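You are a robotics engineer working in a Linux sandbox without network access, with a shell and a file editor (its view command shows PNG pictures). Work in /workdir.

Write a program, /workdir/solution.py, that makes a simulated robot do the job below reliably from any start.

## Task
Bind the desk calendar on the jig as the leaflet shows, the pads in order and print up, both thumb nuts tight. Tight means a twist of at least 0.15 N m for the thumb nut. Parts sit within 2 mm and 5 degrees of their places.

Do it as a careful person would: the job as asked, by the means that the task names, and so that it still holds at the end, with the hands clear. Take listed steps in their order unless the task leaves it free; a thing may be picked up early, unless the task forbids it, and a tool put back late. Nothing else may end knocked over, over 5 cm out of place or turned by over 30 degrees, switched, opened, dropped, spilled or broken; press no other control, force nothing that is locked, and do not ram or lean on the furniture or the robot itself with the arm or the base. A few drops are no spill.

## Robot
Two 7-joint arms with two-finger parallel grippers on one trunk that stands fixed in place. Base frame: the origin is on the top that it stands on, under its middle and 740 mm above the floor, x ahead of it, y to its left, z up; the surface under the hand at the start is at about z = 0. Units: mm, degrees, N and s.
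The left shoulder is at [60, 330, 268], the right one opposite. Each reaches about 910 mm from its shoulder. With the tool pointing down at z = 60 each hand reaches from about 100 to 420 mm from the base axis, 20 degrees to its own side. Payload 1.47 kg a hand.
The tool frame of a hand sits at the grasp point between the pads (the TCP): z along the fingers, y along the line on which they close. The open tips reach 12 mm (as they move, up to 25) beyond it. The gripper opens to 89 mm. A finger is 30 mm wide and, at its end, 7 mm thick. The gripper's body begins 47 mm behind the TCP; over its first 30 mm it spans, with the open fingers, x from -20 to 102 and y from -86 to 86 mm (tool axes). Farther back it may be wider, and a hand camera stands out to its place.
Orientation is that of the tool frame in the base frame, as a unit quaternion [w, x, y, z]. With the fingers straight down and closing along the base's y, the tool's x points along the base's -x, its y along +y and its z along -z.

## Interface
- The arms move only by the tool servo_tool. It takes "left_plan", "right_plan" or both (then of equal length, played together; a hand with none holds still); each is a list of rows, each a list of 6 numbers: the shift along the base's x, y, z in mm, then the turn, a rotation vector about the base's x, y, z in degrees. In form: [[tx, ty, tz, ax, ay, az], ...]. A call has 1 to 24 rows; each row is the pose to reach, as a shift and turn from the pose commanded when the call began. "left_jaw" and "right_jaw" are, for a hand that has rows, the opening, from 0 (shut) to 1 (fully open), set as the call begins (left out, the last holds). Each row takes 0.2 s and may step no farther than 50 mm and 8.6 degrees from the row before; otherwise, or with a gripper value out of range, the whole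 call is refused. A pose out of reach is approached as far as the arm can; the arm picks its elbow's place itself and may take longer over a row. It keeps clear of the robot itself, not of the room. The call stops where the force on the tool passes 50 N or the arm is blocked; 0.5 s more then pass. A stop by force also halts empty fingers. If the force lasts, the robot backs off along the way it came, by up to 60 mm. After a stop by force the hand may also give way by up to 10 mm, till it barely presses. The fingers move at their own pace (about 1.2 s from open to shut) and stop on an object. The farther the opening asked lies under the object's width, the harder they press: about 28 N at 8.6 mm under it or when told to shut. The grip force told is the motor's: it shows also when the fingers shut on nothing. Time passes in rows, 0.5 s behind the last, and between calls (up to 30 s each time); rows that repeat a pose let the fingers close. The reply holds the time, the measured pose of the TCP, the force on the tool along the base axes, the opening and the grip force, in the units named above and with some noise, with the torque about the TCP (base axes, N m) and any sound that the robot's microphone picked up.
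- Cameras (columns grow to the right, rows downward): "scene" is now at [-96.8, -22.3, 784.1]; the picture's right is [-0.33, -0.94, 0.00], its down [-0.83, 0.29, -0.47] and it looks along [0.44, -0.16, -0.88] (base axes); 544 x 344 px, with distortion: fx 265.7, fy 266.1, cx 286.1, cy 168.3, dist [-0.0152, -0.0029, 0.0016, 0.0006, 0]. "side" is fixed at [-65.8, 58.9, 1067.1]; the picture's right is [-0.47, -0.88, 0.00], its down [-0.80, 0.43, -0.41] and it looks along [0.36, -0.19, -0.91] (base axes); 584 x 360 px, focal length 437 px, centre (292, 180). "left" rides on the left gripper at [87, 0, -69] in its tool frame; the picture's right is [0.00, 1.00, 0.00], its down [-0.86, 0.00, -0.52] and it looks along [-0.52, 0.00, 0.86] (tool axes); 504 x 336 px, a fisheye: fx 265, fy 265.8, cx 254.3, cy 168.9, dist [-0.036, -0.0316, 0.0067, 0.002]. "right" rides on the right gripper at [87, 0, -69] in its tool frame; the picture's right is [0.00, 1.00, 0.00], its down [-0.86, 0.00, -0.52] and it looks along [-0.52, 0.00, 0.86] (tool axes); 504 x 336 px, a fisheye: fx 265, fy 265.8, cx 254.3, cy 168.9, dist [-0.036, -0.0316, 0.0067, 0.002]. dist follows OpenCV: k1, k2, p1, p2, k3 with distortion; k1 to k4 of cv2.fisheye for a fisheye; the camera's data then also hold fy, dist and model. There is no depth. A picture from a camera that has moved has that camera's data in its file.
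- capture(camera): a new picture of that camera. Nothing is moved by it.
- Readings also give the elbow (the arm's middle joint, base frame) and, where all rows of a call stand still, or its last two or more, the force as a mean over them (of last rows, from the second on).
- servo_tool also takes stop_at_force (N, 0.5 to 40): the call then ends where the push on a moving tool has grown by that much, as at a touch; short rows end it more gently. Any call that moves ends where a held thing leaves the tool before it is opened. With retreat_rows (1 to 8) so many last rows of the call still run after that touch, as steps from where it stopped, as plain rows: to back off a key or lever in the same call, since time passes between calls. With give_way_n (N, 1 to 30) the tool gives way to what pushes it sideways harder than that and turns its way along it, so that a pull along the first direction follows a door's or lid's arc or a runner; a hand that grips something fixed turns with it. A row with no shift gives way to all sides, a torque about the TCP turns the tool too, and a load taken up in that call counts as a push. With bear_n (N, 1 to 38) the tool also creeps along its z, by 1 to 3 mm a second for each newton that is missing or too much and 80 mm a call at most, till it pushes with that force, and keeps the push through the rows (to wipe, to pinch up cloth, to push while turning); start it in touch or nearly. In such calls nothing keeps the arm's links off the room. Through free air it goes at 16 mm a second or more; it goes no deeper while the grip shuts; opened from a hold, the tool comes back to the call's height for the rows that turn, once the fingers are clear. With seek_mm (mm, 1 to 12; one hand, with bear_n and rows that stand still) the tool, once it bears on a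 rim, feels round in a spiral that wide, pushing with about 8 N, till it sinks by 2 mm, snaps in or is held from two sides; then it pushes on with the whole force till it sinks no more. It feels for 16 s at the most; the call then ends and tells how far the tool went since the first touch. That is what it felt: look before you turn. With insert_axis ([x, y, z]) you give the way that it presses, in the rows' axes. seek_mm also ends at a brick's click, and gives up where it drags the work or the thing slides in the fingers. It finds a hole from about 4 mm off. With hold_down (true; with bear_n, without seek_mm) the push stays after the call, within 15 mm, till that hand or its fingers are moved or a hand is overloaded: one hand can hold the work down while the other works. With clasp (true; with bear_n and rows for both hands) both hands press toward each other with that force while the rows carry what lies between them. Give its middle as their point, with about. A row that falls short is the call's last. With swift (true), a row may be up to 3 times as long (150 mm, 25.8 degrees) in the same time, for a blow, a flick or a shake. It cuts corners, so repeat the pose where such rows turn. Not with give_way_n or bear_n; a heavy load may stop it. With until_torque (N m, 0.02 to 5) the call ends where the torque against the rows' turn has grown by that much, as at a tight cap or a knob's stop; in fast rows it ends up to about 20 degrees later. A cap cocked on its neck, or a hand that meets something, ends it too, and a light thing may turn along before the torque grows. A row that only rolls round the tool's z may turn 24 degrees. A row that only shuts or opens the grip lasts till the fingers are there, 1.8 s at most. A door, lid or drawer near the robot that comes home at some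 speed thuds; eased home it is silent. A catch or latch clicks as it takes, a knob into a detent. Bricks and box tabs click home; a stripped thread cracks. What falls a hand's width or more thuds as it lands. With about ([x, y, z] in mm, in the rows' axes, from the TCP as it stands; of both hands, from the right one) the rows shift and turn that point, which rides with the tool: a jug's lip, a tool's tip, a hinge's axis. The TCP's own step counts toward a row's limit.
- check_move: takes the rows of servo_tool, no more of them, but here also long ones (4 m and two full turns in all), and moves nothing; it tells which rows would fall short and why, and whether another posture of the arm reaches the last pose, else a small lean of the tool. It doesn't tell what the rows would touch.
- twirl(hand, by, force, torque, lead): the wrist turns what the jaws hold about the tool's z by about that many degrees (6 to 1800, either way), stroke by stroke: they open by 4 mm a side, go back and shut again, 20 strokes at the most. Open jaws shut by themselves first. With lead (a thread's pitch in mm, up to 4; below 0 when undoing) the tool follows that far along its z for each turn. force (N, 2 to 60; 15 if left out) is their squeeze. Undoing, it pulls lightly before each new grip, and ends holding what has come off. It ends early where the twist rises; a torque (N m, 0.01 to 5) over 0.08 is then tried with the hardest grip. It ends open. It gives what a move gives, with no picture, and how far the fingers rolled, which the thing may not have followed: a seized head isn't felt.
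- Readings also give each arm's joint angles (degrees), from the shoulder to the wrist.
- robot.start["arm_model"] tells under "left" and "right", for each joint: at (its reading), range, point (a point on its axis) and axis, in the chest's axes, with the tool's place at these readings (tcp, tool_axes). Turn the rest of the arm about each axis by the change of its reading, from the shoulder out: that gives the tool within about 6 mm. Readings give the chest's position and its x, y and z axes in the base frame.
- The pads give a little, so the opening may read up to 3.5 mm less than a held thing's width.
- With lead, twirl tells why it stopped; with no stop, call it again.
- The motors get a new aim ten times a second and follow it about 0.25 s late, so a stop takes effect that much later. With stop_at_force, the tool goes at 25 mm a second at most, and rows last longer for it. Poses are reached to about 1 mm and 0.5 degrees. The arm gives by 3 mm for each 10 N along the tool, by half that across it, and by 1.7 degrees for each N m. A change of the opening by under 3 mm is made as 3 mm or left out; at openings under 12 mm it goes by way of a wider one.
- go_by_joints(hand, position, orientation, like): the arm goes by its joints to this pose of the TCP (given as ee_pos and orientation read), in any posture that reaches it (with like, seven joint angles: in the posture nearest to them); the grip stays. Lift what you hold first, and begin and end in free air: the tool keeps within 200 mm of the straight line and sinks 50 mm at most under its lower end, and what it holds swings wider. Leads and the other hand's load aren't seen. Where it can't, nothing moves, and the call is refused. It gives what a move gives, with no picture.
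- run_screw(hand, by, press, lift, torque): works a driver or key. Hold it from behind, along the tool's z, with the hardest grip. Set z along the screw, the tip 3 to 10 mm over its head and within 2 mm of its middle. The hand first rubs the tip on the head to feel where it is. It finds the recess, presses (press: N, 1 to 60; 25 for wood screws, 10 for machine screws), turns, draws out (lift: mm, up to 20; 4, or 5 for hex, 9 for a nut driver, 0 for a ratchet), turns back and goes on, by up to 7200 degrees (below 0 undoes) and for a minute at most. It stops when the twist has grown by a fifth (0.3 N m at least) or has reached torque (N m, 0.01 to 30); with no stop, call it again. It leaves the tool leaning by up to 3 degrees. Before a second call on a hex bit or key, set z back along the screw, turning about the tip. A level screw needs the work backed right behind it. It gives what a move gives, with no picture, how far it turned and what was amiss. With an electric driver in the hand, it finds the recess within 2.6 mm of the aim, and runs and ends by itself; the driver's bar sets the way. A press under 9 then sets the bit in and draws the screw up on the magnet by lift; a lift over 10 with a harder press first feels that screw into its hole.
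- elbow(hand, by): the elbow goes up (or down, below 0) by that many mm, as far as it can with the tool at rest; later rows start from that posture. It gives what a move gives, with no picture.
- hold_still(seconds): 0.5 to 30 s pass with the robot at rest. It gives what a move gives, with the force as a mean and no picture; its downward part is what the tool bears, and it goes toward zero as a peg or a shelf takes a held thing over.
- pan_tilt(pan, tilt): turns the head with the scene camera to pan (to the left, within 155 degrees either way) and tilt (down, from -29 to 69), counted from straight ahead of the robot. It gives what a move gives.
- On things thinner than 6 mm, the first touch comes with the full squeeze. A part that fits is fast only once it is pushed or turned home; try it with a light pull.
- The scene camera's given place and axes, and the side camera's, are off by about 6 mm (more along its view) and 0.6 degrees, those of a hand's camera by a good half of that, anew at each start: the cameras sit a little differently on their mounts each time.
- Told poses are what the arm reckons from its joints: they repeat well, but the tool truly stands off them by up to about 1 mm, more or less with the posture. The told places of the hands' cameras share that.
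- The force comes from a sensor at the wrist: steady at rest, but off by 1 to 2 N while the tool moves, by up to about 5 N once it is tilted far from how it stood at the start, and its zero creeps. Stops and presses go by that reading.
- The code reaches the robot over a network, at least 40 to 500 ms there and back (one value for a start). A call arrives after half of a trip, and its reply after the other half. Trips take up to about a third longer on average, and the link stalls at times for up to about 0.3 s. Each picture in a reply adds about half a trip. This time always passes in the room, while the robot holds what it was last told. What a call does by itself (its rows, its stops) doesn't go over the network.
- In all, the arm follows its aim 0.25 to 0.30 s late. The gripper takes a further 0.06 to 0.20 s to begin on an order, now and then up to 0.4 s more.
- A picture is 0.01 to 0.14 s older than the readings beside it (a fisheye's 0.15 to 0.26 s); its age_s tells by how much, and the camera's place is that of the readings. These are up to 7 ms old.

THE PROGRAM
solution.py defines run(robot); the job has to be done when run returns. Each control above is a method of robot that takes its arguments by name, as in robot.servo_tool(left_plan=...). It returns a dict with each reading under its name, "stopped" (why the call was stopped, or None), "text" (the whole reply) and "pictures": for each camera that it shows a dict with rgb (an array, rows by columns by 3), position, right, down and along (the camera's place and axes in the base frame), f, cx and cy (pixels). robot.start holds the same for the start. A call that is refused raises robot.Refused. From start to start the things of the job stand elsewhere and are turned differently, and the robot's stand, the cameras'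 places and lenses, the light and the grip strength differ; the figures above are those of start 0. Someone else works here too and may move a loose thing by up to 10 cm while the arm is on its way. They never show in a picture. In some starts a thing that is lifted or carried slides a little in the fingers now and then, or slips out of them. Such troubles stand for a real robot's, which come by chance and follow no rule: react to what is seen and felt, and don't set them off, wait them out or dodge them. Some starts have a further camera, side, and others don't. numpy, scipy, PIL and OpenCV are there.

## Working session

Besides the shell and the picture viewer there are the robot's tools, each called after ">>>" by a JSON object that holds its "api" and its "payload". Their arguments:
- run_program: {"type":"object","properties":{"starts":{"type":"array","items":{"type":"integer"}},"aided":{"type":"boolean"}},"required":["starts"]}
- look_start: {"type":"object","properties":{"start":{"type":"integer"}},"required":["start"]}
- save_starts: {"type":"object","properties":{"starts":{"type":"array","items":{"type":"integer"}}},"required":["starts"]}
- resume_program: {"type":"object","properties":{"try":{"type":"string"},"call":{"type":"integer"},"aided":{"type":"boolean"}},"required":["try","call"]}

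Start 0 reads:
time: 0.0
left_ee_pos: [457.1, -72.2, 224.7]
left_orientation: [0.0, 0.0, 1.0, 0.0]
left_force: [0.0, 0.0, 0.0]
left_moment: [0.0, 0.0, 0.0]
left_opening: 89.0
left_grip_force: 0.0
left_joint angles: [32.5, 19.1, 15.2, 93.6, -5.3, 68.0, -131.1]
left_elbow: [174.0, 241.1, 528.1]
right_ee_pos: [363.9, -534.7, 355.4]
right_orientation: [0.0, 0.0, 1.0, -0.001]
right_force: [0.0, 0.0, 0.0]
right_moment: [0.0, 0.0, 0.0]
right_opening: 89.0
right_grip_force: 0.1
right_joint angles: [-56.6, -22.8, 17.8, 117.3, 6.8, 84.6, 139.2]
right_elbow: [36.2, -265.0, 557.1]
chest position: [0.0, 0.1, 268.0]
chest axes: [[1.0, 0.0, 0.0], [0.0, 1.0, 0.0], [0.0, 0.0, 1.0]]
head pan, tilt: [-19.4, 62.0]
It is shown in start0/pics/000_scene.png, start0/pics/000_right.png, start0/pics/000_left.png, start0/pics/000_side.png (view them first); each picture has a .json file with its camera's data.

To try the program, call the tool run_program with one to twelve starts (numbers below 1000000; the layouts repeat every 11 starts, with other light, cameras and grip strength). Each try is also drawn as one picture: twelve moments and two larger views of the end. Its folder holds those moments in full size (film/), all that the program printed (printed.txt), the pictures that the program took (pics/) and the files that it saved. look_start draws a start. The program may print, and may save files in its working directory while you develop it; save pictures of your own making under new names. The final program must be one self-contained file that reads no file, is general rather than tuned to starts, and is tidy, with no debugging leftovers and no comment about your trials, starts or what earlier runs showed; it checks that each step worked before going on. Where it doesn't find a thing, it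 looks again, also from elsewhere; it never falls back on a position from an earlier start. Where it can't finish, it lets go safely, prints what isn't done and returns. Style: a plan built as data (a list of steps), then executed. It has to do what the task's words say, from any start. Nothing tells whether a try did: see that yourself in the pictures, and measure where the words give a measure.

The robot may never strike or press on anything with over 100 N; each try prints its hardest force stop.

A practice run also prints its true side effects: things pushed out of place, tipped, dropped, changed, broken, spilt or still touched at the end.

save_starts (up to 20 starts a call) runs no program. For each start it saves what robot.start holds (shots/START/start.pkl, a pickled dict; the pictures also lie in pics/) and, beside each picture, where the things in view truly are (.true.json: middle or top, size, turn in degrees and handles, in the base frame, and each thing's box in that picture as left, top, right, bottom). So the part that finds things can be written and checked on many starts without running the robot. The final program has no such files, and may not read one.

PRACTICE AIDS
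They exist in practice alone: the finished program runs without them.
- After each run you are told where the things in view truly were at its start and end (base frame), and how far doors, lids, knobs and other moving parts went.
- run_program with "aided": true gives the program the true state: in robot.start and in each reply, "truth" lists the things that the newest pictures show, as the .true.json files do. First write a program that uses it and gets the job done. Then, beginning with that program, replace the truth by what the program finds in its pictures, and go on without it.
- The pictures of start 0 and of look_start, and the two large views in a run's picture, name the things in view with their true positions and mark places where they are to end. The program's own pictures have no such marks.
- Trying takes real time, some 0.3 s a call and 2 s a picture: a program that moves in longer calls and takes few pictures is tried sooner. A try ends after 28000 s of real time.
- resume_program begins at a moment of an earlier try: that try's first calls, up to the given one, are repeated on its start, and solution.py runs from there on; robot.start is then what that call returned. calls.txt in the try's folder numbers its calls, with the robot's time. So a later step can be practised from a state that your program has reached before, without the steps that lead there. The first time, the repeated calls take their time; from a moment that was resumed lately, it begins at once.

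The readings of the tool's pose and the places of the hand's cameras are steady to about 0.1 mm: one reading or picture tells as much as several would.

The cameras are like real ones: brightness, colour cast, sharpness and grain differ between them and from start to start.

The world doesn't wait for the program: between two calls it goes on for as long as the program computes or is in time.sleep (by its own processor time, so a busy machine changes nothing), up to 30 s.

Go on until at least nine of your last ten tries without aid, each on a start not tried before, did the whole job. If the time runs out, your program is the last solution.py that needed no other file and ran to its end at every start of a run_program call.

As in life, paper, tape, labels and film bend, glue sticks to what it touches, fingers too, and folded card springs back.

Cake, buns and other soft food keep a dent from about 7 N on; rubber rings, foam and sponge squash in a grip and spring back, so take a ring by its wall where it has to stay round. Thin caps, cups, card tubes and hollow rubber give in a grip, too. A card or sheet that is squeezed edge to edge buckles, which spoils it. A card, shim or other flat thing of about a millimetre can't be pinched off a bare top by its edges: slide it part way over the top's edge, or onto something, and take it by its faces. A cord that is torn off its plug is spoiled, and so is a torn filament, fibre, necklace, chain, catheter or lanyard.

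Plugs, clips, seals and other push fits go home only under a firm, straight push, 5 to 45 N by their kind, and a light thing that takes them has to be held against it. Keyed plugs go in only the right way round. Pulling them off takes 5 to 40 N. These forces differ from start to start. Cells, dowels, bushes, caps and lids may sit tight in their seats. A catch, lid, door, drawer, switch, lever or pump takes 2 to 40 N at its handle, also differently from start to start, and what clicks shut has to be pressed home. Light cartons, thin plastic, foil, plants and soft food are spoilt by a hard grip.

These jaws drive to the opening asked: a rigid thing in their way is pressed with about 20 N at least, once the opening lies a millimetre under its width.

```bash
cd /workdir; ls -laR . | head -50; cat start0/pics/*.json; nproc; free -g
```

```text
.:
total 16
drwxr-xr-x  4 agent agent 4096 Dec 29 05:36 .
drwxr-xr-x 22 root  root  4096 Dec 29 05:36 ..
drwxr-xr-x  2 agent agent 4096 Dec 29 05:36 pics
drwxr-xr-x  3 agent agent 4096 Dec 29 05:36 start0

./pics:
total 8
drwxr-xr-x 2 agent agent 4096 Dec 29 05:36 .
drwxr-xr-x 4 agent agent 4096 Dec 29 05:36 ..

./start0:
total 12
drwxr-xr-x 3 agent agent 4096 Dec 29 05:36 .
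drwxr-xr-x 4 agent agent 4096 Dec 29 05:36 ..
drwxr-xr-x 2 agent agent 4096 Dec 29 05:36 pics

./start0/pics:
total 1132
drwxr-xr-x 2 agent agent   4096 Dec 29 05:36 .
drwxr-xr-x 3 agent agent   4096 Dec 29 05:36 ..
-rw-r--r-- 1 agent agent    265 Jan  1  1970 000_left.json
-rw-r--r-- 1 agent agent 265660 Jan  1  1970 000_left.png
-rw-r--r-- 1 agent agent    266 Jan  1  1970 000_right.json
-rw-r--r-- 1 agent agent 221802 Jan  1  1970 000_right.png
-rw-r--r-- 1 agent agent    275 Jan  1  1970 000_scene.json
-rw-r--r-- 1 agent agent 308092 Jan  1  1970 000_scene.png
-rw-r--r-- 1 agent agent    196 Jan  1  1970 000_side.json
-rw-r--r-- 1 agent agent 331319 Jan  1  1970 000_side.png
{"position": [370.8, -70.9, 294.6], "right": [-0.0011, 1.0, 0.0006], "down": [0.8558, 0.0007, 0.5173], "along": [0.5173, 0.0011, -0.8558], "f": 265.0, "cx": 254.3, "cy": 168.9, "fy": 265.8, "dist": [-0.036, -0.0316, 0.0067, 0.002], "model": "fisheye", "age_s": 0.2}{"position": [278.4, -534.4, 424.9], "right": [-0.0016, 1.0, -0.0], "down": [0.8553, 0.0014, 0.5182], "along": [0.5182, 0.0008, -0.8553], "f": 265.0, "cx": 254.3, "cy": 168.9, "fy": 265.8, "dist": [-0.036, -0.0316, 0.0067, 0.002], "model": "fisheye", "age_s": 0.217}{"position": [-96.8, -22.3, 784.1], "right": [-0.3324, -0.9432, 0.0], "down": [-0.8331, 0.2936, -0.4688], "along": [0.4421, -0.1558, -0.8833], "f": 265.7, "cx": 286.1, "cy": 168.3, "fy": 266.1, "dist": [-0.0152, -0.0029, 0.0016, 0.0006, 0], "model": "radial", "age_s": 0.018}{"position": [-65.8, 58.9, 1067.1], "right": [-0.4691, -0.8831, 0.0], "down": [-0.8044, 0.4273, -0.4127], "along": [0.3645, -0.1936, -0.9109], "f": 436.9, "cx": 292.0, "cy": 180.0, "age_s": 0.031}2
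               total        used        free      shared  buff/cache   available
Mem:               3           0           3           0           0           3
Swap:              0           0           0
```

View /workdir/start0/pics/000_scene.png

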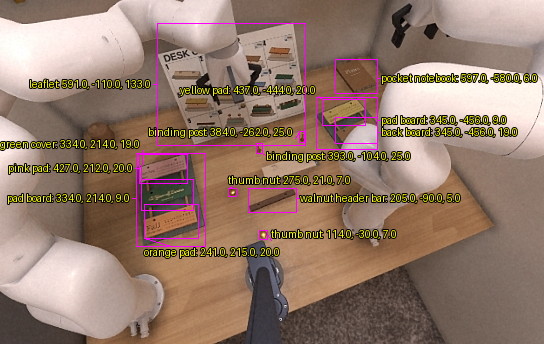

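View /workdir/start0/pics/000_right.png

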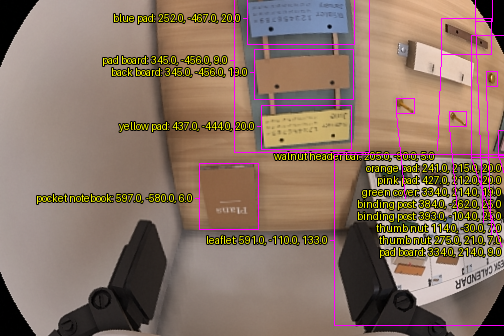

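View /workdir/start0/pics/000_left.png

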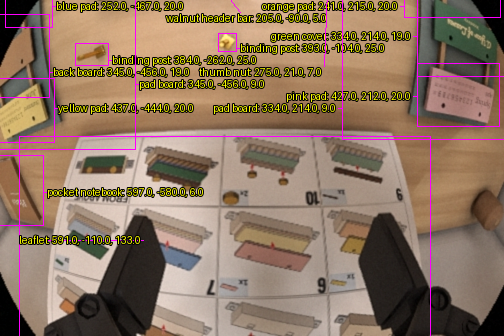

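View /workdir/start0/pics/000_side.png

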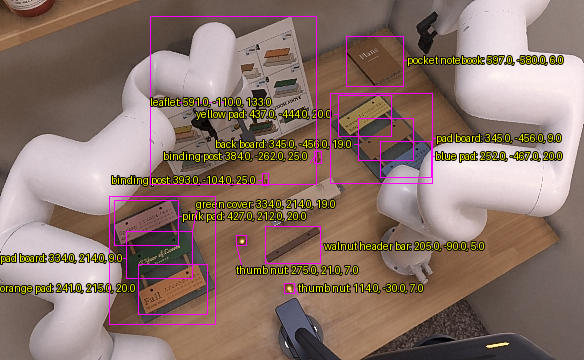

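>>> {"api": "save_starts", "payload": {"starts": [0,1,2,3,4,5,6,7,8,9,10]}}

```text
shots/0: start.pkl, pics/000_scene.true.json, pics/000_right.true.json, pics/000_left.true.json, pics/000_side.true.json
shots/1: start.pkl, pics/000_scene.true.json, pics/000_right.true.json, pics/000_left.true.json, pics/000_side.true.json
shots/2: start.pkl, pics/000_scene.true.json, pics/000_right.true.json, pics/000_left.true.json, pics/000_side.true.json
shots/3: start.pkl, pics/000_scene.true.json, pics/000_right.true.json, pics/000_left.true.json, pics/000_side.true.json
shots/4: start.pkl, pics/000_scene.true.json, pics/000_right.true.json, pics/000_left.true.json, pics/000_side.true.json
shots/5: start.pkl, pics/000_scene.true.json, pics/000_right.true.json, pics/000_left.true.json, pics/000_side.true.json
shots/6: start.pkl, pics/000_scene.true.json, pics/000_right.true.json, pics/000_left.true.json, pics/000_side.true.json
shots/7: start.pkl, pics/000_scene.true.json, pics/000_right.true.json, pics/000_left.true.json, pics/000_side.true.json
shots/8: start.pkl, pics/000_scene.true.json, pics/000_right.true.json, pics/000_left.true.json, pics/000_side.true.json
shots/9: start.pkl, pics/000_scene.true.json, pics/000_right.true.json, pics/000_left.true.json, pics/000_side.true.json
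shots/10: start.pkl, pics/000_scene.true.json, pics/000_right.true.json, pics/000_left.true.json, pics/000_side.true.json
```

```bash
cd /workdir; ls shots/0 shots/0/pics; cat shots/0/pics/000_side.true.json; echo; python3 -c "
import pickle
s=pickle.load(open('shots/0/start.pkl','rb'))
for k,v in s.items():
    if k=='pictures':
        for c,p in v.items(): print(c,{a:(b.shape if a=='rgb' else b) for a,b in p.items()})
    else: print(k,':',v)
"; python3 -c "import cv2,scipy,numpy,sys;print(cv2.__version__,scipy.__version__,numpy.__version__,sys.version)"; pip list 2>/dev/null
```

```text
shots/0:
pics
start.pkl

shots/0/pics:
000_left.json
000_left.png
000_left.true.json
000_right.json
000_right.png
000_right.true.json
000_scene.json
000_scene.png
000_scene.true.json
000_side.json
000_side.png
000_side.true.json
{"time_s": 0.0, "things": [{"name": "back board", "centre": [345.0, -456.0, 19.0], "size": [150.0, 56.0, 3.0], "yaw": -83.0, "tilt": 0, "foot_top_z": [17.0, 20.0], "box": [358, 118, 413, 160]}, {"name": "orange pad", "centre": [241.0, 215.0, 20.0], "size": [150.0, 56.0, 6.0], "yaw": -91.0, "tilt": 0, "foot_top_z": [17.0, 23.0], "box": [138, 264, 207, 314]}, {"name": "yellow pad", "centre": [437.0, -444.0, 20.0], "size": [150.0, 56.0, 6.0], "yaw": -83.0, "tilt": 0, "foot_top_z": [17.0, 23.0], "box": [338, 95, 391, 136]}, {"name": "pink pad", "centre": [427.0, 212.0, 20.0], "size": [150.0, 56.0, 6.0], "yaw": -91.0, "tilt": 0, "foot_top_z": [17.0, 23.0], "box": [114, 200, 178, 245]}, {"name": "blue pad", "centre": [252.0, -467.0, 20.0], "size": [150.0, 56.0, 6.0], "yaw": -83.0, "tilt": 0, "foot_top_z": [17.0, 23.0], "box": [380, 141, 431, 177]}, {"name": "green cover", "centre": [334.0, 214.0, 19.0], "size": [150.0, 56.0, 3.0], "yaw": -91.0, "tilt": 0, "foot_top_z":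 [17.0, 20.0], "box": [126, 231, 192, 278]}, {"name": "walnut header bar", "centre": [205.0, -90.0, 5.0], "size": [150.0, 18.0, 9.0], "yaw": -87.0, "tilt": 0, "foot_top_z": [0.0, 9.0], "box": [265, 226, 320, 263]}, {"name": "binding post", "centre": [384.0, -262.0, 25.0], "size": [14.0, 14.0, 50.0], "yaw": -76.0, "tilt": 0, "foot_top_z": [0.0, 50.0], "box": [314, 151, 321, 163]}, {"name": "binding post", "centre": [393.0, -104.0, 25.0], "size": [14.0, 14.0, 50.0], "yaw": 145.0, "tilt": 0, "foot_top_z": [0.0, 50.0], "box": [262, 173, 268, 185]}, {"name": "thumb nut", "centre": [114.0, -30.0, 7.0], "size": [23.0, 23.0, 14.0], "yaw": 180.0, "tilt": 0, "foot_top_z": [0.0, 14.0], "box": [284, 283, 294, 293]}, {"name": "thumb nut", "centre": [275.0, 21.0, 7.0], "size": [23.0, 23.0, 14.0], "yaw": -56.0, "tilt": 0, "foot_top_z": [0.0, 14.0], "box": [236, 235, 246, 245]}, {"name": "leaflet", "centre": [591.0, -110.0, 133.0], "size": [420.0, 193.0, 265.0], "yaw": -90.0, "tilt": 0, "foot_top_z": [0.0, 265.0], "box": [150, 16, 316, 184]}, {"name": "pad board", "centre": [345.0, -456.0, 9.0], "size": [180.0, 270.0, 17.0], "yaw": -83.0, "tilt": 0, "foot_top_z": [0.0, 17.0], "box": [330, 93, 432, 183]}, {"name": "pad board", "centre": [334.0, 214.0, 9.0], "size": [180.0, 270.0, 17.0], "yaw": -91.0, "tilt": 0, "foot_top_z": [0.0, 17.0], "box": [109, 196, 215, 324]}, {"name": "pocket notebook", "centre": [597.0, -580.0, 6.0], "size": [105.0, 148.0, 12.0], "yaw": -86.0, "tilt": 0, "foot_top_z": [0.0, 12.0], "box": [346, 36, 403, 86]}]}
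stopped : None
text : time: 0.0
left_ee_pos: [457.1, -72.2, 224.7]
left_orientation: [0.0, 0.0, 1.0, 0.0]
left_force: [0.0, 0.0, 0.0]
left_moment: [0.0, 0.0, 0.0]
left_opening: 89.0
left_grip_force: 0.0
left_joint angles: [32.5, 19.1, 15.2, 93.6, -5.3, 68.0, -131.1]
left_elbow: [174.0, 241.1, 528.1]
right_ee_pos: [363.9, -534.7, 355.4]
right_orientation: [0.0, 0.0, 1.0, -0.001]
right_force: [0.0, 0.0, 0.0]
right_moment: [0.0, 0.0, 0.0]
right_opening: 89.0
right_grip_force: 0.1
right_joint angles: [-56.6, -22.8, 17.8, 117.3, 6.8, 84.6, 139.2]
right_elbow: [36.2, -265.0, 557.1]
chest position: [0.0, 0.1, 268.0]
chest axes: [[1.0, 0.0, 0.0], [0.0, 1.0, 0.0], [0.0, 0.0, 1.0]]
head pan, tilt: [-19.4, 62.0]
time : 0.0
left_ee_pos : [457.1, -72.2, 224.7]
left_orientation : [0.0, 0.0, 1.0, 0.0]
left_force : [0.0, 0.0, 0.0]
left_moment : [0.0, 0.0, 0.0]
left_opening : 89.0
left_grip_force : 0.0
left_joint angles : [32.5, 19.1, 15.2, 93.6, -5.3, 68.0, -131.1]
left_elbow : [174.0, 241.1, 528.1]
right_ee_pos : [363.9, -534.7, 355.4]
right_orientation : [0.0, 0.0, 1.0, -0.001]
right_force : [0.0, 0.0, 0.0]
right_moment : [0.0, 0.0, 0.0]
right_opening : 89.0
right_grip_force : 0.1
right_joint angles : [-56.6, -22.8, 17.8, 117.3, 6.8, 84.6, 139.2]
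right_elbow : [36.2, -265.0, 557.1]
chest position : [0.0, 0.1, 268.0]
chest axes : [[1.0, 0.0, 0.0], [0.0, 1.0, 0.0], [0.0, 0.0, 1.0]]
head pan, tilt : [-19.4, 62.0]
scene {'position': array([-96.8, -22.3, 784.1]), 'right': array([-0.3324, -0.9432,  0.    ]), 'down': array([-0.8331,  0.2936, -0.4688]), 'along': array([ 0.4421, -0.1558, -0.8833]), 'f': 265.7, 'cx': 286.1, 'cy': 168.3, 'fy': 266.1, 'dist': array([-0.0152, -0.0029,  0.0016,  0.0006,  0.    ]), 'model': 'radial', 'age_s': 0.018, 'rgb': (344, 544, 3)}
right {'position': array([ 278.4, -534.4,  424.9]), 'right': array([-0.0016,  1.    , -0.    ]), 'down': array([0.8553, 0.0014, 0.5182]), 'along': array([ 5.182e-01,  8.000e-04, -8.553e-01]), 'f': 265.0, 'cx': 254.3, 'cy': 168.9, 'fy': 265.8, 'dist': array([-0.036 , -0.0316,  0.0067,  0.002 ]), 'model': 'fisheye', 'age_s': 0.217, 'rgb': (336, 504, 3)}
left {'position': array([370.8, -70.9, 294.6]), 'right': array([-1.1e-03,  1.0e+00,  6.0e-04]), 'down': array([8.558e-01, 7.000e-04, 5.173e-01]), 'along': array([ 0.5173,  0.0011, -0.8558]), 'f': 265.0, 'cx': 254.3, 'cy': 168.9, 'fy': 265.8, 'dist': array([-0.036 , -0.0316,  0.0067,  0.002 ]), 'model': 'fisheye', 'age_s': 0.2, 'rgb': (336, 504, 3)}
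side {'position': array([ -65.8,   58.9, 1067.1]), 'right': array([-0.4691, -0.8831,  0.    ]), 'down': array([-0.8044,  0.4273, -0.4127]), 'along': array([ 0.3645, -0.1936, -0.9109]), 'f': 436.9, 'cx': 292.0, 'cy': 180.0, 'age_s': 0.031, 'rgb': (360, 584, 3)}
arm_model : {'left': {'at': [32.47, 19.1, 15.19, 93.59, -5.28, 68.01, -131.13], 'range': [[-175.0, 175.0], [-116.0, 118.0], [-175.0, 175.0], [-3.0, 181.0], [-175.0, 175.0], [-95.0, 178.0], [-175.0, 175.0]], 'point': [[60.0, 330.0, 0.0], [60.0, 330.0, 0.0], [140.9, 278.5, 276.9], [173.9, 241.2, 260.3], [407.3, -15.0, 203.7], [407.3, -15.0, 203.7], [457.3, -72.2, 106.7]], 'axis': [[0.0, 0.0, -1.0], [0.5369, 0.8437, 0.0], [-0.276, 0.1757, -0.945], [0.727, 0.6812, -0.0858], [-0.6101, 0.6983, 0.3744], [0.7529, 0.6581, -0.0004], [0.0002, 0.0003, 1.0]], 'slides': [False, False, False, False, False, False, False], 'tcp': [457.2, -72.3, -43.1], 'tool_axes': [[-1.0, -0.0005, 0.0002], [-0.0005, 1.0, -0.0003], [-0.0002, -0.0003, -1.0]]}, 'right': {'at': [-56.59, -22.84, 17.84, 117.26, 6.84, 84.57, 139.25], 'range': [[-175.0, 175.0], [-116.0, 118.0], [-175.0, 175.0], [-3.0, 181.0], [-175.0, 175.0], [-95.0, 178.0], [-175.0, 175.0]], 'point': [[60.0, -330.0, 0.0], [60.0, -330.0, 0.0], [-2.6, -235.0, 270.1], [36.2, -264.6, 289.5], [306.1, -484.7, 334.0], [306.1, -484.7, 334.0], [363.8, -534.4, 237.1]], 'axis': [[0.0, 0.0, 1.0], [0.8348, 0.5506, 0.0], [-0.2138, 0.3241, 0.9216], [0.6391, 0.7599, -0.119], [0.7547, -0.6494, -0.0936], [0.6522, 0.758, -0.0004], [0.0006, -0.001, -1.0]], 'slides': [False, False, False, False, False, False, False], 'tcp': [363.9, -534.6, 87.3], 'tool_axes': [[-1.0, -0.0007, -0.0006], [-0.0007, 1.0, -0.001], [0.0006, -0.001, -1.0]]}}
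4.12.0 1.16.1 2.3.5 3.13.15 (main, Aug  5 2026, 12:25:43) [GCC 15.3.0]
```

```bash
cd /workdir; cat > montage.py <<'E'
import sys,pickle,numpy as np
from PIL import Image
cam=sys.argv[1]; ids=[int(a) for a in sys.argv[3:]]; sc=float(sys.argv[2])
ims=[]
for i in ids:
    s=pickle.load(open(f'shots/{i}/start.pkl','rb'))
    if cam in s['pictures']:
        im=Image.fromarray(s['pictures'][cam]['rgb']); ims.append(im.resize((int(im.width*sc),int(im.height*sc)),Image.LANCZOS))
w=max(i.width for i in ims);h=max(i.height for i in ims)
n=max(1,int(2000//w)); r=(len(ims)+n-1)//n
M=Image.new('RGB',(w*n,h*r))
for k,im in enumerate(ims): M.paste(im,((k%n)*w,(k//n)*h))
M.save('/tmp/m.png')
E
python3 montage.py scene 1.2 0 1 2 3 4 5 6 7 8 9 10
python3 - <<'E'
import json,pickle,glob
for i in range(11):
    s=pickle.load(open(f'shots/{i}/start.pkl','rb'))
    print('---',i,s['left_ee_pos'],s['right_ee_pos'],s['left_joint angles'],s['right_joint angles'],s['chest position'],s['head pan, tilt'],{c:(p['rgb'].shape[:2],p['f']) for c,p in s['pictures'].items()})
    seen={}
    for f in glob.glob(f'shots/{i}/pics/*.true.json'):
        for t in json.load(open(f))['things']:
            seen[(t['name'],tuple(t['centre']))]=t
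    for k in sorted(seen): t=seen[k]; print('  ',t['name'],t['centre'],t['size'],t['yaw'],{a:b for a,b in t.items() if a not in('name','centre','size','yaw','box','foot_top_z','tilt')} or '')
E
```

```text
--- 0 [457.1, -72.2, 224.7] [363.9, -534.7, 355.4] [32.5, 19.1, 15.2, 93.6, -5.3, 68.0, -131.1] [-56.6, -22.8, 17.8, 117.3, 6.8, 84.6, 139.2] [0.0, 0.1, 268.0] [-19.4, 62.0] {'scene': ((344, 544), 265.7), 'right': ((336, 504), 265.0), 'left': ((336, 504), 265.0), 'side': ((360, 584), 436.9)}
   back board [345.0, -456.0, 19.0] [150.0, 56.0, 3.0] -83.0 
   binding post [384.0, -262.0, 25.0] [14.0, 14.0, 50.0] -76.0 
   binding post [393.0, -104.0, 25.0] [14.0, 14.0, 50.0] 145.0 
   blue pad [252.0, -467.0, 20.0] [150.0, 56.0, 6.0] -83.0 
   green cover [334.0, 214.0, 19.0] [150.0, 56.0, 3.0] -91.0 
   leaflet [591.0, -110.0, 133.0] [420.0, 193.0, 265.0] -90.0 
   orange pad [241.0, 215.0, 20.0] [150.0, 56.0, 6.0] -91.0 
   pad board [334.0, 214.0, 9.0] [180.0, 270.0, 17.0] -91.0 
   pad board [345.0, -456.0, 9.0] [180.0, 270.0, 17.0] -83.0 
   pink pad [427.0, 212.0, 20.0] [150.0, 56.0, 6.0] -91.0 
   pocket notebook [597.0, -580.0, 6.0] [105.0, 148.0, 12.0] -86.0 
   thumb nut [114.0, -30.0, 7.0] [23.0, 23.0, 14.0] 180.0 
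   thumb nut [275.0, 21.0, 7.0] [23.0, 23.0, 14.0] -56.0 
   walnut header bar [205.0, -90.0, 5.0] [150.0, 18.0, 9.0] -87.0 
   yellow pad [437.0, -444.0, 20.0] [150.0, 56.0, 6.0] -83.0 
--- 1 [462.2, -17.5, 306.3] [152.5, -608.8, 340.5] [25.4, 10.8, 17.3, 91.3, -3.3, 78.4, -136.9] [-87.5, -36.9, 11.0, 130.2, 6.5, 86.1, 100.9] [-0.0, -0.1, 268.0] [-5.1, 63.8] {'scene': ((344, 544), 247.2), 'right': ((336, 504), 265.0), 'left': ((336, 504), 265.0), 'side': ((360, 584), 425.4)}
   back board [329.0, -464.0, 19.0] [150.0, 56.0, 3.0] -104.0 
   binding post [199.0, -21.0, 25.0] [14.0, 14.0, 50.0] 57.0 
   binding post [346.0, -188.0, 25.0] [14.0, 14.0, 50.0] 123.0 
   blue pad [238.0, -442.0, 20.0] [150.0, 56.0, 6.0] -104.0 
   green cover [333.0, 240.0, 19.0] [150.0, 56.0, 3.0] -99.0 
   leaflet [573.0, -106.0, 133.0] [420.0, 193.0, 265.0] -88.0 
   orange pad [241.0, 255.0, 20.0] [150.0, 56.0, 6.0] -99.0 
   pad board [329.0, -464.0, 9.0] [180.0, 270.0, 17.0] -104.0 
   pad board [333.0, 240.0, 9.0] [180.0, 270.0, 17.0] -99.0 
   pink pad [425.0, 225.0, 20.0] [150.0, 56.0, 6.0] -99.0 
   scented candle [610.0, 267.0, 600.0] [72.0, 72.0, 80.0] -80.0 
   thumb nut [149.0, -281.0, 7.0] [23.0, 23.0, 14.0] 55.0 
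   thumb nut [401.0, -283.0, 7.0] [23.0, 23.0, 14.0] -42.0 
   walnut header bar [354.0, -1.0, 5.0] [150.0, 18.0, 9.0] -113.0 
   yellow pad [419.0, -486.0, 20.0] [150.0, 56.0, 6.0] -104.0 
--- 2 [462.7, -15.3, 281.1] [364.0, -535.5, 355.0] [25.0, 10.6, 17.3, 95.7, -3.3, 74.2, -137.1] [-56.6, -22.7, 17.8, 117.2, 6.7, 84.6, 139.3] [0.0, 0.0, 268.0] [-14.2, 60.4] {'scene': ((344, 544), 302.7), 'right': ((336, 504), 265.0), 'left': ((336, 504), 265.0), 'side': ((360, 584), 494.5)}
   back board [334.0, -465.0, 19.0] [150.0, 56.0, 3.0] -92.0 
   binding post [315.0, -49.0, 25.0] [14.0, 14.0, 50.0] -147.0 
   binding post [323.0, -157.0, 25.0] [14.0, 14.0, 50.0] -25.0 
   blue pad [241.0, -461.0, 20.0] [150.0, 56.0, 6.0] -92.0 
   green cover [376.0, 231.0, 19.0] [150.0, 56.0, 3.0] -86.0 
   leaflet [589.0, -154.0, 133.0] [420.0, 193.0, 265.0] -90.0 
   orange pad [283.0, 225.0, 20.0] [150.0, 56.0, 6.0] -86.0 
   pad board [334.0, -465.0, 9.0] [180.0, 270.0, 17.0] -92.0 
   pad board [376.0, 231.0, 9.0] [180.0, 270.0, 17.0] -86.0 
   pink pad [469.0, 238.0, 20.0] [150.0, 56.0, 6.0] -86.0 
   pocket notebook [597.0, -580.0, 6.0] [105.0, 148.0, 12.0] -86.0 
   thumb nut [209.0, -195.0, 7.0] [23.0, 23.0, 14.0] 102.0 
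   thumb nut [406.0, 25.0, 7.0] [23.0, 23.0, 14.0] -109.0 
   walnut header bar [359.0, -304.0, 5.0] [150.0, 18.0, 9.0] -166.0 
   yellow pad [427.0, -468.0, 20.0] [150.0, 56.0, 6.0] -92.0 
--- 3 [387.1, -61.7, 300.4] [378.5, -527.3, 339.4] [45.1, 6.1, 5.3, 97.7, -0.5, 76.3, -129.4] [-57.9, -21.9, 21.2, 118.7, 7.8, 81.9, 140.7] [-0.1, -0.0, 268.2] [-3.6, 63.6] {'scene': ((344, 544), 272.5), 'right': ((336, 504), 265.0), 'left': ((336, 504), 265.0), 'side': ((360, 584), 413.8)}
   back board [274.0, -367.0, 19.0] [150.0, 56.0, 3.0] -96.0 
   binding post [314.0, -203.0, 25.0] [14.0, 14.0, 50.0] -112.0 
   binding post [351.0, -219.0, 25.0] [14.0, 14.0, 50.0] 144.0 
   blue pad [181.0, -356.0, 20.0] [150.0, 56.0, 6.0] -96.0 
   green cover [302.0, 296.0, 19.0] [150.0, 56.0, 3.0] -71.0 
   leaflet [541.0, -60.0, 133.0] [420.0, 193.0, 265.0] -90.0 
   orange pad [214.0, 265.0, 20.0] [150.0, 56.0, 6.0] -71.0 
   pink pad [390.0, 326.0, 20.0] [150.0, 56.0, 6.0] -71.0 
   pocket notebook [547.0, -530.0, 6.0] [105.0, 148.0, 12.0] -86.0 
   scented candle [557.0, -128.0, 600.0] [72.0, 72.0, 80.0] -84.0 
   scented candle [557.0, -10.0, 600.0] [72.0, 72.0, 80.0] -81.0 
   scented candle [558.0, 102.0, 600.0] [72.0, 72.0, 80.0] -99.0 
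   thumb nut [167.0, -57.0, 7.0] [23.0, 23.0, 14.0] 129.0 
   thumb nut [295.0, -121.0, 7.0] [23.0, 23.0, 14.0] 90.0 
   walnut header bar [310.0, 41.0, 5.0] [150.0, 18.0, 9.0] 17.0 
   yellow pad [366.0, -377.0, 20.0] [150.0, 56.0, 6.0] -96.0 
--- 4 [461.1, -40.8, 225.0] [436.3, -454.7, 268.2] [35.7, 14.8, 8.0, 98.9, -2.2, 66.4, -135.7] [-70.2, -22.9, 45.0, 125.7, 16.9, 71.6, 147.0] [-0.0, 0.1, 268.2] [-7.2, 61.3] {'scene': ((344, 544), 255.9), 'right': ((336, 504), 265.0), 'left': ((336, 504), 265.0), 'side': ((360, 584), 364.1)}
   back board [298.0, -391.0, 19.0] [150.0, 56.0, 3.0] -94.0 
   binding post [175.0, -166.0, 25.0] [14.0, 14.0, 50.0] 111.0 
   binding post [543.0, -396.0, 25.0] [14.0, 14.0, 50.0] -10.0 
   blue pad [205.0, -385.0, 20.0] [150.0, 56.0, 6.0] -94.0 
   green cover [440.0, 243.0, 19.0] [150.0, 56.0, 3.0] -91.0 
   leaflet [595.0, -114.0, 133.0] [420.0, 193.0, 265.0] -91.0 
   orange pad [347.0, 245.0, 20.0] [150.0, 56.0, 6.0] -91.0 
   pad board [298.0, -391.0, 9.0] [180.0, 270.0, 17.0] -94.0 
   pad board [440.0, 243.0, 9.0] [180.0, 270.0, 17.0] -91.0 
   pink pad [533.0, 240.0, 20.0] [150.0, 56.0, 6.0] -91.0 
   pocket notebook [597.0, -580.0, 6.0] [105.0, 148.0, 12.0] -86.0 
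   scented candle [607.0, -60.0, 600.0] [72.0, 72.0, 80.0] -81.0 
   thumb nut [240.0, -261.0, 7.0] [23.0, 23.0, 14.0] -103.0 
   thumb nut [361.0, -1.0, 7.0] [23.0, 23.0, 14.0] -62.0 
   walnut header bar [181.0, -8.0, 5.0] [150.0, 18.0, 9.0] 124.0 
   yellow pad [391.0, -397.0, 20.0] [150.0, 56.0, 6.0] -94.0 
--- 5 [390.1, -29.9, 303.6] [380.3, -515.1, 342.2] [43.3, 1.8, 4.3, 102.4, -0.1, 75.9, -132.6] [-64.9, -24.2, 27.6, 118.7, 11.0, 83.3, 139.2] [0.2, -0.2, 267.9] [-15.6, 63.2] {'scene': ((344, 544), 233.8), 'right': ((336, 504), 265.0), 'left': ((336, 504), 265.0), 'side': ((360, 584), 443.1)}
   back board [354.0, -452.0, 19.0] [150.0, 56.0, 3.0] -88.0 
   binding post [244.0, 102.0, 25.0] [14.0, 14.0, 50.0] -127.0 
   binding post [410.0, -180.0, 25.0] [14.0, 14.0, 50.0] -81.0 
   blue pad [261.0, -455.0, 20.0] [150.0, 56.0, 6.0] -88.0 
   green cover [270.0, 248.0, 19.0] [150.0, 56.0, 3.0] -90.0 
   leaflet [583.0, -125.0, 133.0] [420.0, 193.0, 265.0] -88.0 
   orange pad [177.0, 249.0, 20.0] [150.0, 56.0, 6.0] -90.0 
   pad board [270.0, 248.0, 9.0] [180.0, 270.0, 17.0] -90.0 
   pad board [354.0, -452.0, 9.0] [180.0, 270.0, 17.0] -88.0 
   pink pad [363.0, 248.0, 20.0] [150.0, 56.0, 6.0] -90.0 
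   pocket notebook [597.0, -580.0, 6.0] [105.0, 148.0, 12.0] -86.0 
   thumb nut [195.0, -193.0, 7.0] [23.0, 23.0, 14.0] 7.0 
   thumb nut [329.0, -141.0, 7.0] [23.0, 23.0, 14.0] -128.0 
   walnut header bar [194.0, -22.0, 5.0] [150.0, 18.0, 9.0] 163.0 
   yellow pad [447.0, -449.0, 20.0] [150.0, 56.0, 6.0] -88.0 
--- 6 [457.1, -73.8, 225.5] [428.1, -476.7, 310.0] [32.2, 19.2, 15.7, 93.3, -5.5, 68.1, -130.9] [-65.5, -21.0, 37.0, 119.8, 12.7, 77.5, 146.8] [0.1, -0.1, 267.9] [-12.9, 60.9] {'scene': ((344, 544), 306.4), 'right': ((336, 504), 265.0), 'left': ((336, 504), 265.0), 'side': ((360, 584), 436.7)}
   back board [311.0, -436.0, 19.0] [150.0, 56.0, 3.0] -88.0 
   binding post [189.0, -110.0, 25.0] [14.0, 14.0, 50.0] -138.0 
   binding post [229.0, -295.0, 25.0] [14.0, 14.0, 50.0] -163.0 
   blue pad [218.0, -438.0, 20.0] [150.0, 56.0, 6.0] -88.0 
   green cover [287.0, 255.0, 19.0] [150.0, 56.0, 3.0] -80.0 
   leaflet [632.0, -73.0, 133.0] [420.0, 193.0, 265.0] -86.0 
   orange pad [196.0, 239.0, 20.0] [150.0, 56.0, 6.0] -80.0 
   pad board [287.0, 255.0, 9.0] [180.0, 270.0, 17.0] -80.0 
   pad board [311.0, -436.0, 9.0] [180.0, 270.0, 17.0] -88.0 
   pink pad [379.0, 270.0, 20.0] [150.0, 56.0, 6.0] -80.0 
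   pocket notebook [647.0, -580.0, 6.0] [105.0, 148.0, 12.0] -86.0 
   thumb nut [348.0, 22.0, 7.0] [23.0, 23.0, 14.0] -12.0 
   thumb nut [562.0, -446.0, 7.0] [23.0, 23.0, 14.0] -111.0 
   walnut header bar [435.0, -178.0, 5.0] [150.0, 18.0, 9.0] 111.0 
   yellow pad [404.0, -433.0, 20.0] [150.0, 56.0, 6.0] -88.0 
--- 7 [458.7, -58.9, 260.9] [411.4, -481.7, 267.5] [40.4, 16.0, 4.6, 91.3, -1.3, 72.8, -134.8] [-66.6, -23.5, 37.4, 128.4, 14.9, 71.1, 143.6] [-0.2, -0.0, 268.0] [-13.4, 62.7] {'scene': ((344, 544), 268.8), 'right': ((336, 504), 265.0), 'left': ((336, 504), 265.0), 'side': ((360, 584), 494.5)}
   back board [366.0, -445.0, 19.0] [150.0, 56.0, 3.0] -100.0 
   binding post [402.0, -46.0, 25.0] [14.0, 14.0, 50.0] -165.0 
   binding post [494.0, 27.0, 25.0] [14.0, 14.0, 50.0] 47.0 
   blue pad [274.0, -429.0, 20.0] [150.0, 56.0, 6.0] -100.0 
   green cover [283.0, 197.0, 19.0] [150.0, 56.0, 3.0] -72.0 
   leaflet [641.0, -110.0, 133.0] [420.0, 193.0, 265.0] -90.0 
   orange pad [195.0, 167.0, 20.0] [150.0, 56.0, 6.0] -72.0 
   pad board [283.0, 197.0, 9.0] [180.0, 270.0, 17.0] -72.0 
   pad board [366.0, -445.0, 9.0] [180.0, 270.0, 17.0] -100.0 
   pink pad [371.0, 226.0, 20.0] [150.0, 56.0, 6.0] -72.0 
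   pocket notebook [647.0, -580.0, 6.0] [105.0, 148.0, 12.0] -86.0 
   thumb nut [198.0, -220.0, 7.0] [23.0, 23.0, 14.0] 13.0 
   thumb nut [451.0, -210.0, 7.0] [23.0, 23.0, 14.0] -12.0 
   walnut header bar [449.0, -124.0, 5.0] [150.0, 18.0, 9.0] 167.0 
   yellow pad [457.0, -461.0, 20.0] [150.0, 56.0, 6.0] -100.0 
--- 8 [459.4, -60.6, 225.3] [381.9, -497.3, 327.9] [37.1, 17.3, 8.4, 95.5, -2.6, 67.3, -133.7] [-63.2, -26.4, 28.3, 122.4, 12.3, 81.4, 140.7] [-0.1, 0.0, 268.0] [-10.2, 61.8] {'scene': ((344, 544), 262.4), 'right': ((336, 504), 265.0), 'left': ((336, 504), 265.0), 'side': ((360, 584), 447.5)}
   back board [315.0, -391.0, 19.0] [150.0, 56.0, 3.0] -92.0 
   binding post [160.0, -8.0, 25.0] [14.0, 14.0, 50.0] -121.0 
   binding post [476.0, 27.0, 25.0] [14.0, 14.0, 50.0] 29.0 
   blue pad [222.0, -388.0, 20.0] [150.0, 56.0, 6.0] -92.0 
   green cover [427.0, 242.0, 19.0] [150.0, 56.0, 3.0] -84.0 
   leaflet [644.0, -90.0, 133.0] [420.0, 193.0, 265.0] -90.0 
   orange pad [334.0, 231.0, 20.0] [150.0, 56.0, 6.0] -84.0 
   pad board [315.0, -391.0, 9.0] [180.0, 270.0, 17.0] -92.0 
   pad board [427.0, 242.0, 9.0] [180.0, 270.0, 17.0] -84.0 
   pink pad [519.0, 252.0, 20.0] [150.0, 56.0, 6.0] -84.0 
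   pocket notebook [647.0, -580.0, 6.0] [105.0, 148.0, 12.0] -86.0 
   thumb nut [248.0, -234.0, 7.0] [23.0, 23.0, 14.0] -11.0 
   thumb nut [398.0, -236.0, 7.0] [23.0, 23.0, 14.0] -135.0 
   walnut header bar [493.0, -171.0, 5.0] [150.0, 18.0, 9.0] -110.0 
   yellow pad [408.0, -394.0, 20.0] [150.0, 56.0, 6.0] -92.0 
--- 9 [386.1, -63.7, 326.4] [377.6, -517.5, 315.6] [45.8, 6.4, 4.9, 93.1, -0.5, 80.5, -129.3] [-57.4, -23.5, 22.0, 123.7, 8.8, 78.4, 141.1] [0.0, -0.1, 268.2] [-13.3, 58.5] {'scene': ((344, 544), 269.5), 'right': ((336, 504), 265.0), 'left': ((336, 504), 265.0), 'side': ((360, 584), 483.3)}
   back board [350.0, -415.0, 19.0] [150.0, 56.0, 3.0] -75.0 
   binding post [215.0, -156.0, 25.0] [14.0, 14.0, 50.0] 14.0 
   binding post [390.0, -116.0, 25.0] [14.0, 14.0, 50.0] -26.0 
   blue pad [260.0, -439.0, 20.0] [150.0, 56.0, 6.0] -75.0 
   green cover [366.0, 245.0, 19.0] [150.0, 56.0, 3.0] -97.0 
   leaflet [630.0, -18.0, 133.0] [420.0, 193.0, 265.0] -89.0 
   orange pad [274.0, 256.0, 20.0] [150.0, 56.0, 6.0] -97.0 
   pad board [350.0, -415.0, 9.0] [180.0, 270.0, 17.0] -75.0 
   pad board [366.0, 245.0, 9.0] [180.0, 270.0, 17.0] -97.0 
   pink pad [459.0, 234.0, 20.0] [150.0, 56.0, 6.0] -97.0 
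   pocket notebook [647.0, -580.0, 6.0] [105.0, 148.0, 12.0] -86.0 
   thumb nut [211.0, -8.0, 7.0] [23.0, 23.0, 14.0] 167.0 
   thumb nut [542.0, -307.0, 7.0] [23.0, 23.0, 14.0] 145.0 
   walnut header bar [429.0, 41.0, 5.0] [150.0, 18.0, 9.0] -108.0 
   yellow pad [440.0, -392.0, 20.0] [150.0, 56.0, 6.0] -75.0 
--- 10 [385.7, -69.7, 308.9] [421.6, -449.8, 331.6] [46.0, 7.2, 5.3, 95.0, -0.7, 77.8, -128.6] [-61.9, -24.2, 35.0, 118.7, 13.8, 81.8, 148.7] [-0.1, 0.0, 268.1] [-16.6, 61.4] {'scene': ((344, 544), 298.1), 'right': ((336, 504), 265.0), 'left': ((336, 504), 265.0), 'side': ((360, 584), 348.3)}
   back board [320.0, -457.0, 19.0] [150.0, 56.0, 3.0] -63.0 
   binding post [224.0, -3.0, 25.0] [14.0, 14.0, 50.0] 116.0 
   binding post [597.0, 142.0, 25.0] [14.0, 14.0, 50.0] 133.0 
   blue pad [237.0, -498.0, 20.0] [150.0, 56.0, 6.0] -63.0 
   green cover [350.0, 220.0, 19.0] [150.0, 56.0, 3.0] -89.0 
   leaflet [641.0, -110.0, 133.0] [420.0, 193.0, 265.0] -90.0 
   orange pad [257.0, 217.0, 20.0] [150.0, 56.0, 6.0] -89.0 
   pad board [320.0, -457.0, 9.0] [180.0, 270.0, 17.0] -63.0 
   pink pad [443.0, 222.0, 20.0] [150.0, 56.0, 6.0] -89.0 
   scented candle [657.0, -178.0, 600.0] [72.0, 72.0, 80.0] -84.0 
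   scented candle [657.0, -60.0, 600.0] [72.0, 72.0, 80.0] -81.0 
   scented candle [658.0, 52.0, 600.0] [72.0, 72.0, 80.0] -99.0 
   thumb nut [470.0, -284.0, 7.0] [23.0, 23.0, 14.0] 162.0 
   thumb nut [483.0, 7.0, 7.0] [23.0, 23.0, 14.0] 18.0 
   walnut header bar [230.0, -134.0, 5.0] [150.0, 18.0, 9.0] 87.0 
   yellow pad [403.0, -415.0, 20.0] [150.0, 56.0, 6.0] -63.0 
```

View /tmp/m.png

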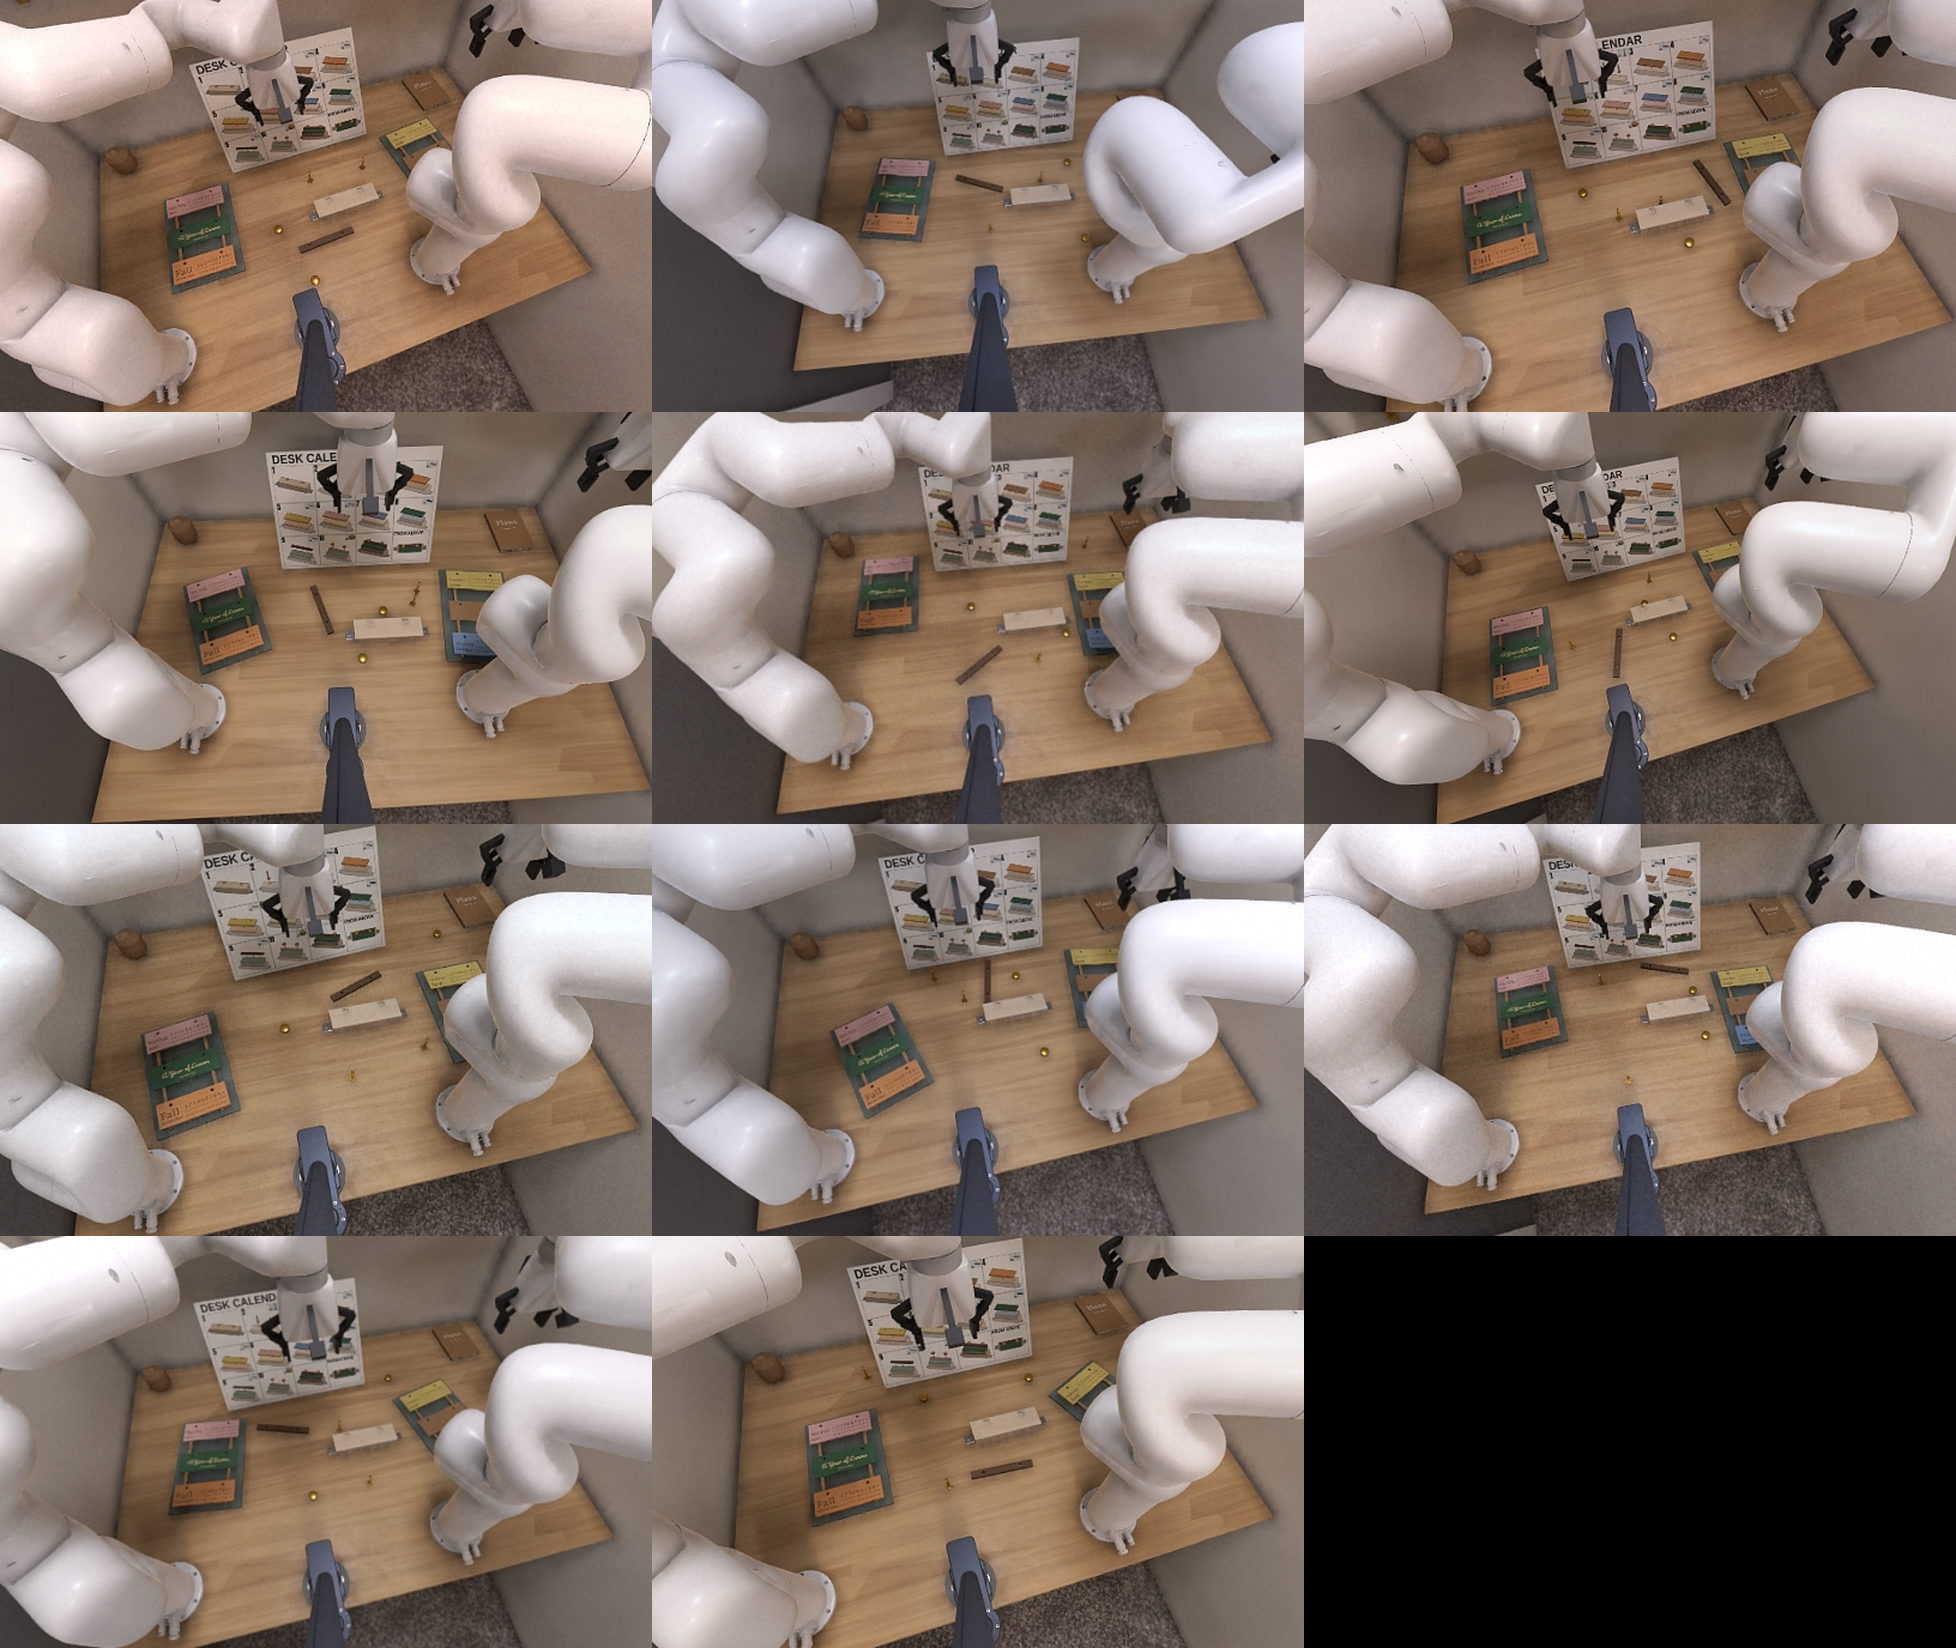

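```bash
cd /workdir; cat > solution.py <<'E'
import numpy as np, pickle
from scipy.spatial.transform import Rotation as Rot
DOWN=np.array([[-1,0,0],[0,1,0],[0,0,-1.]])
def quatR(q): return Rot.from_quat([q[1],q[2],q[3],q[0]]).as_matrix()
def rz(a): return Rot.from_euler('z',a,degrees=True).as_matrix()
def ry(a): return Rot.from_euler('y',a,degrees=True).as_matrix()
def run(robot):
    st={'r':robot.start}
    def pose(h): return np.array(st['r'][h+'_ee_pos']),quatR(st['r'][h+'_orientation'])
    def move(h,p,R,jaw=None):
        p0,R0=pose(h); d=np.array(p)-p0; rv=Rot.from_matrix(R@R0.T).as_rotvec(degrees=True)
        n=int(max(1,np.ceil(np.linalg.norm(d)/35),np.ceil(np.linalg.norm(rv)/8)))
        rows=[list(map(float,np.r_[d,rv]*(i+1)/n)) for i in range(n)]
        kw={h+'_plan':rows}
        if jaw is not None: kw[h+'_jaw']=jaw
        r=robot.servo_tool(**kw); st['r']=r
        print('move',h,np.round(p,1),r[h+'_ee_pos'],r['stopped'],list(r['pictures']),r['time'],r[h+'_joint angles'])
        return r
    def cam(h,c,R): move(h,np.array(c)-R@np.array([87,0,-69.]),R)
    def snap(h):
        r=robot.capture(camera=h); print(list(r.keys()), r['text'][:300])
    R=ry(-23)@DOWN
    n=np.array([-0.81,0,0.59]); u=np.array([0.59,0,0.81]); c=np.array([591,-110,133.])
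    cam('left',c+n*290,R); snap('left')
    for v in (80,0,-80):
        for y in (140,50,-50,-140):
            cam('left',c+n*165+u*v+[0,y,0],R); snap('left')
    move('left',[330,-100,250],DOWN);snap('left')
    move('left',[320,-180,120],DOWN);snap('left')
    move('left',[320,-180,75],DOWN);snap('left')
    move('left',[393,-104,75],DOWN);snap('left')
    move('left',[275,21,50],DOWN);snap('left')
    move('left',[275,21,100],DOWN);
    move('left',[334,214,120],DOWN);snap('left')
    move('left',[241,215,60],DOWN);snap('left')
    print(st['r']['text'])
E
```

```text
(no output)
```

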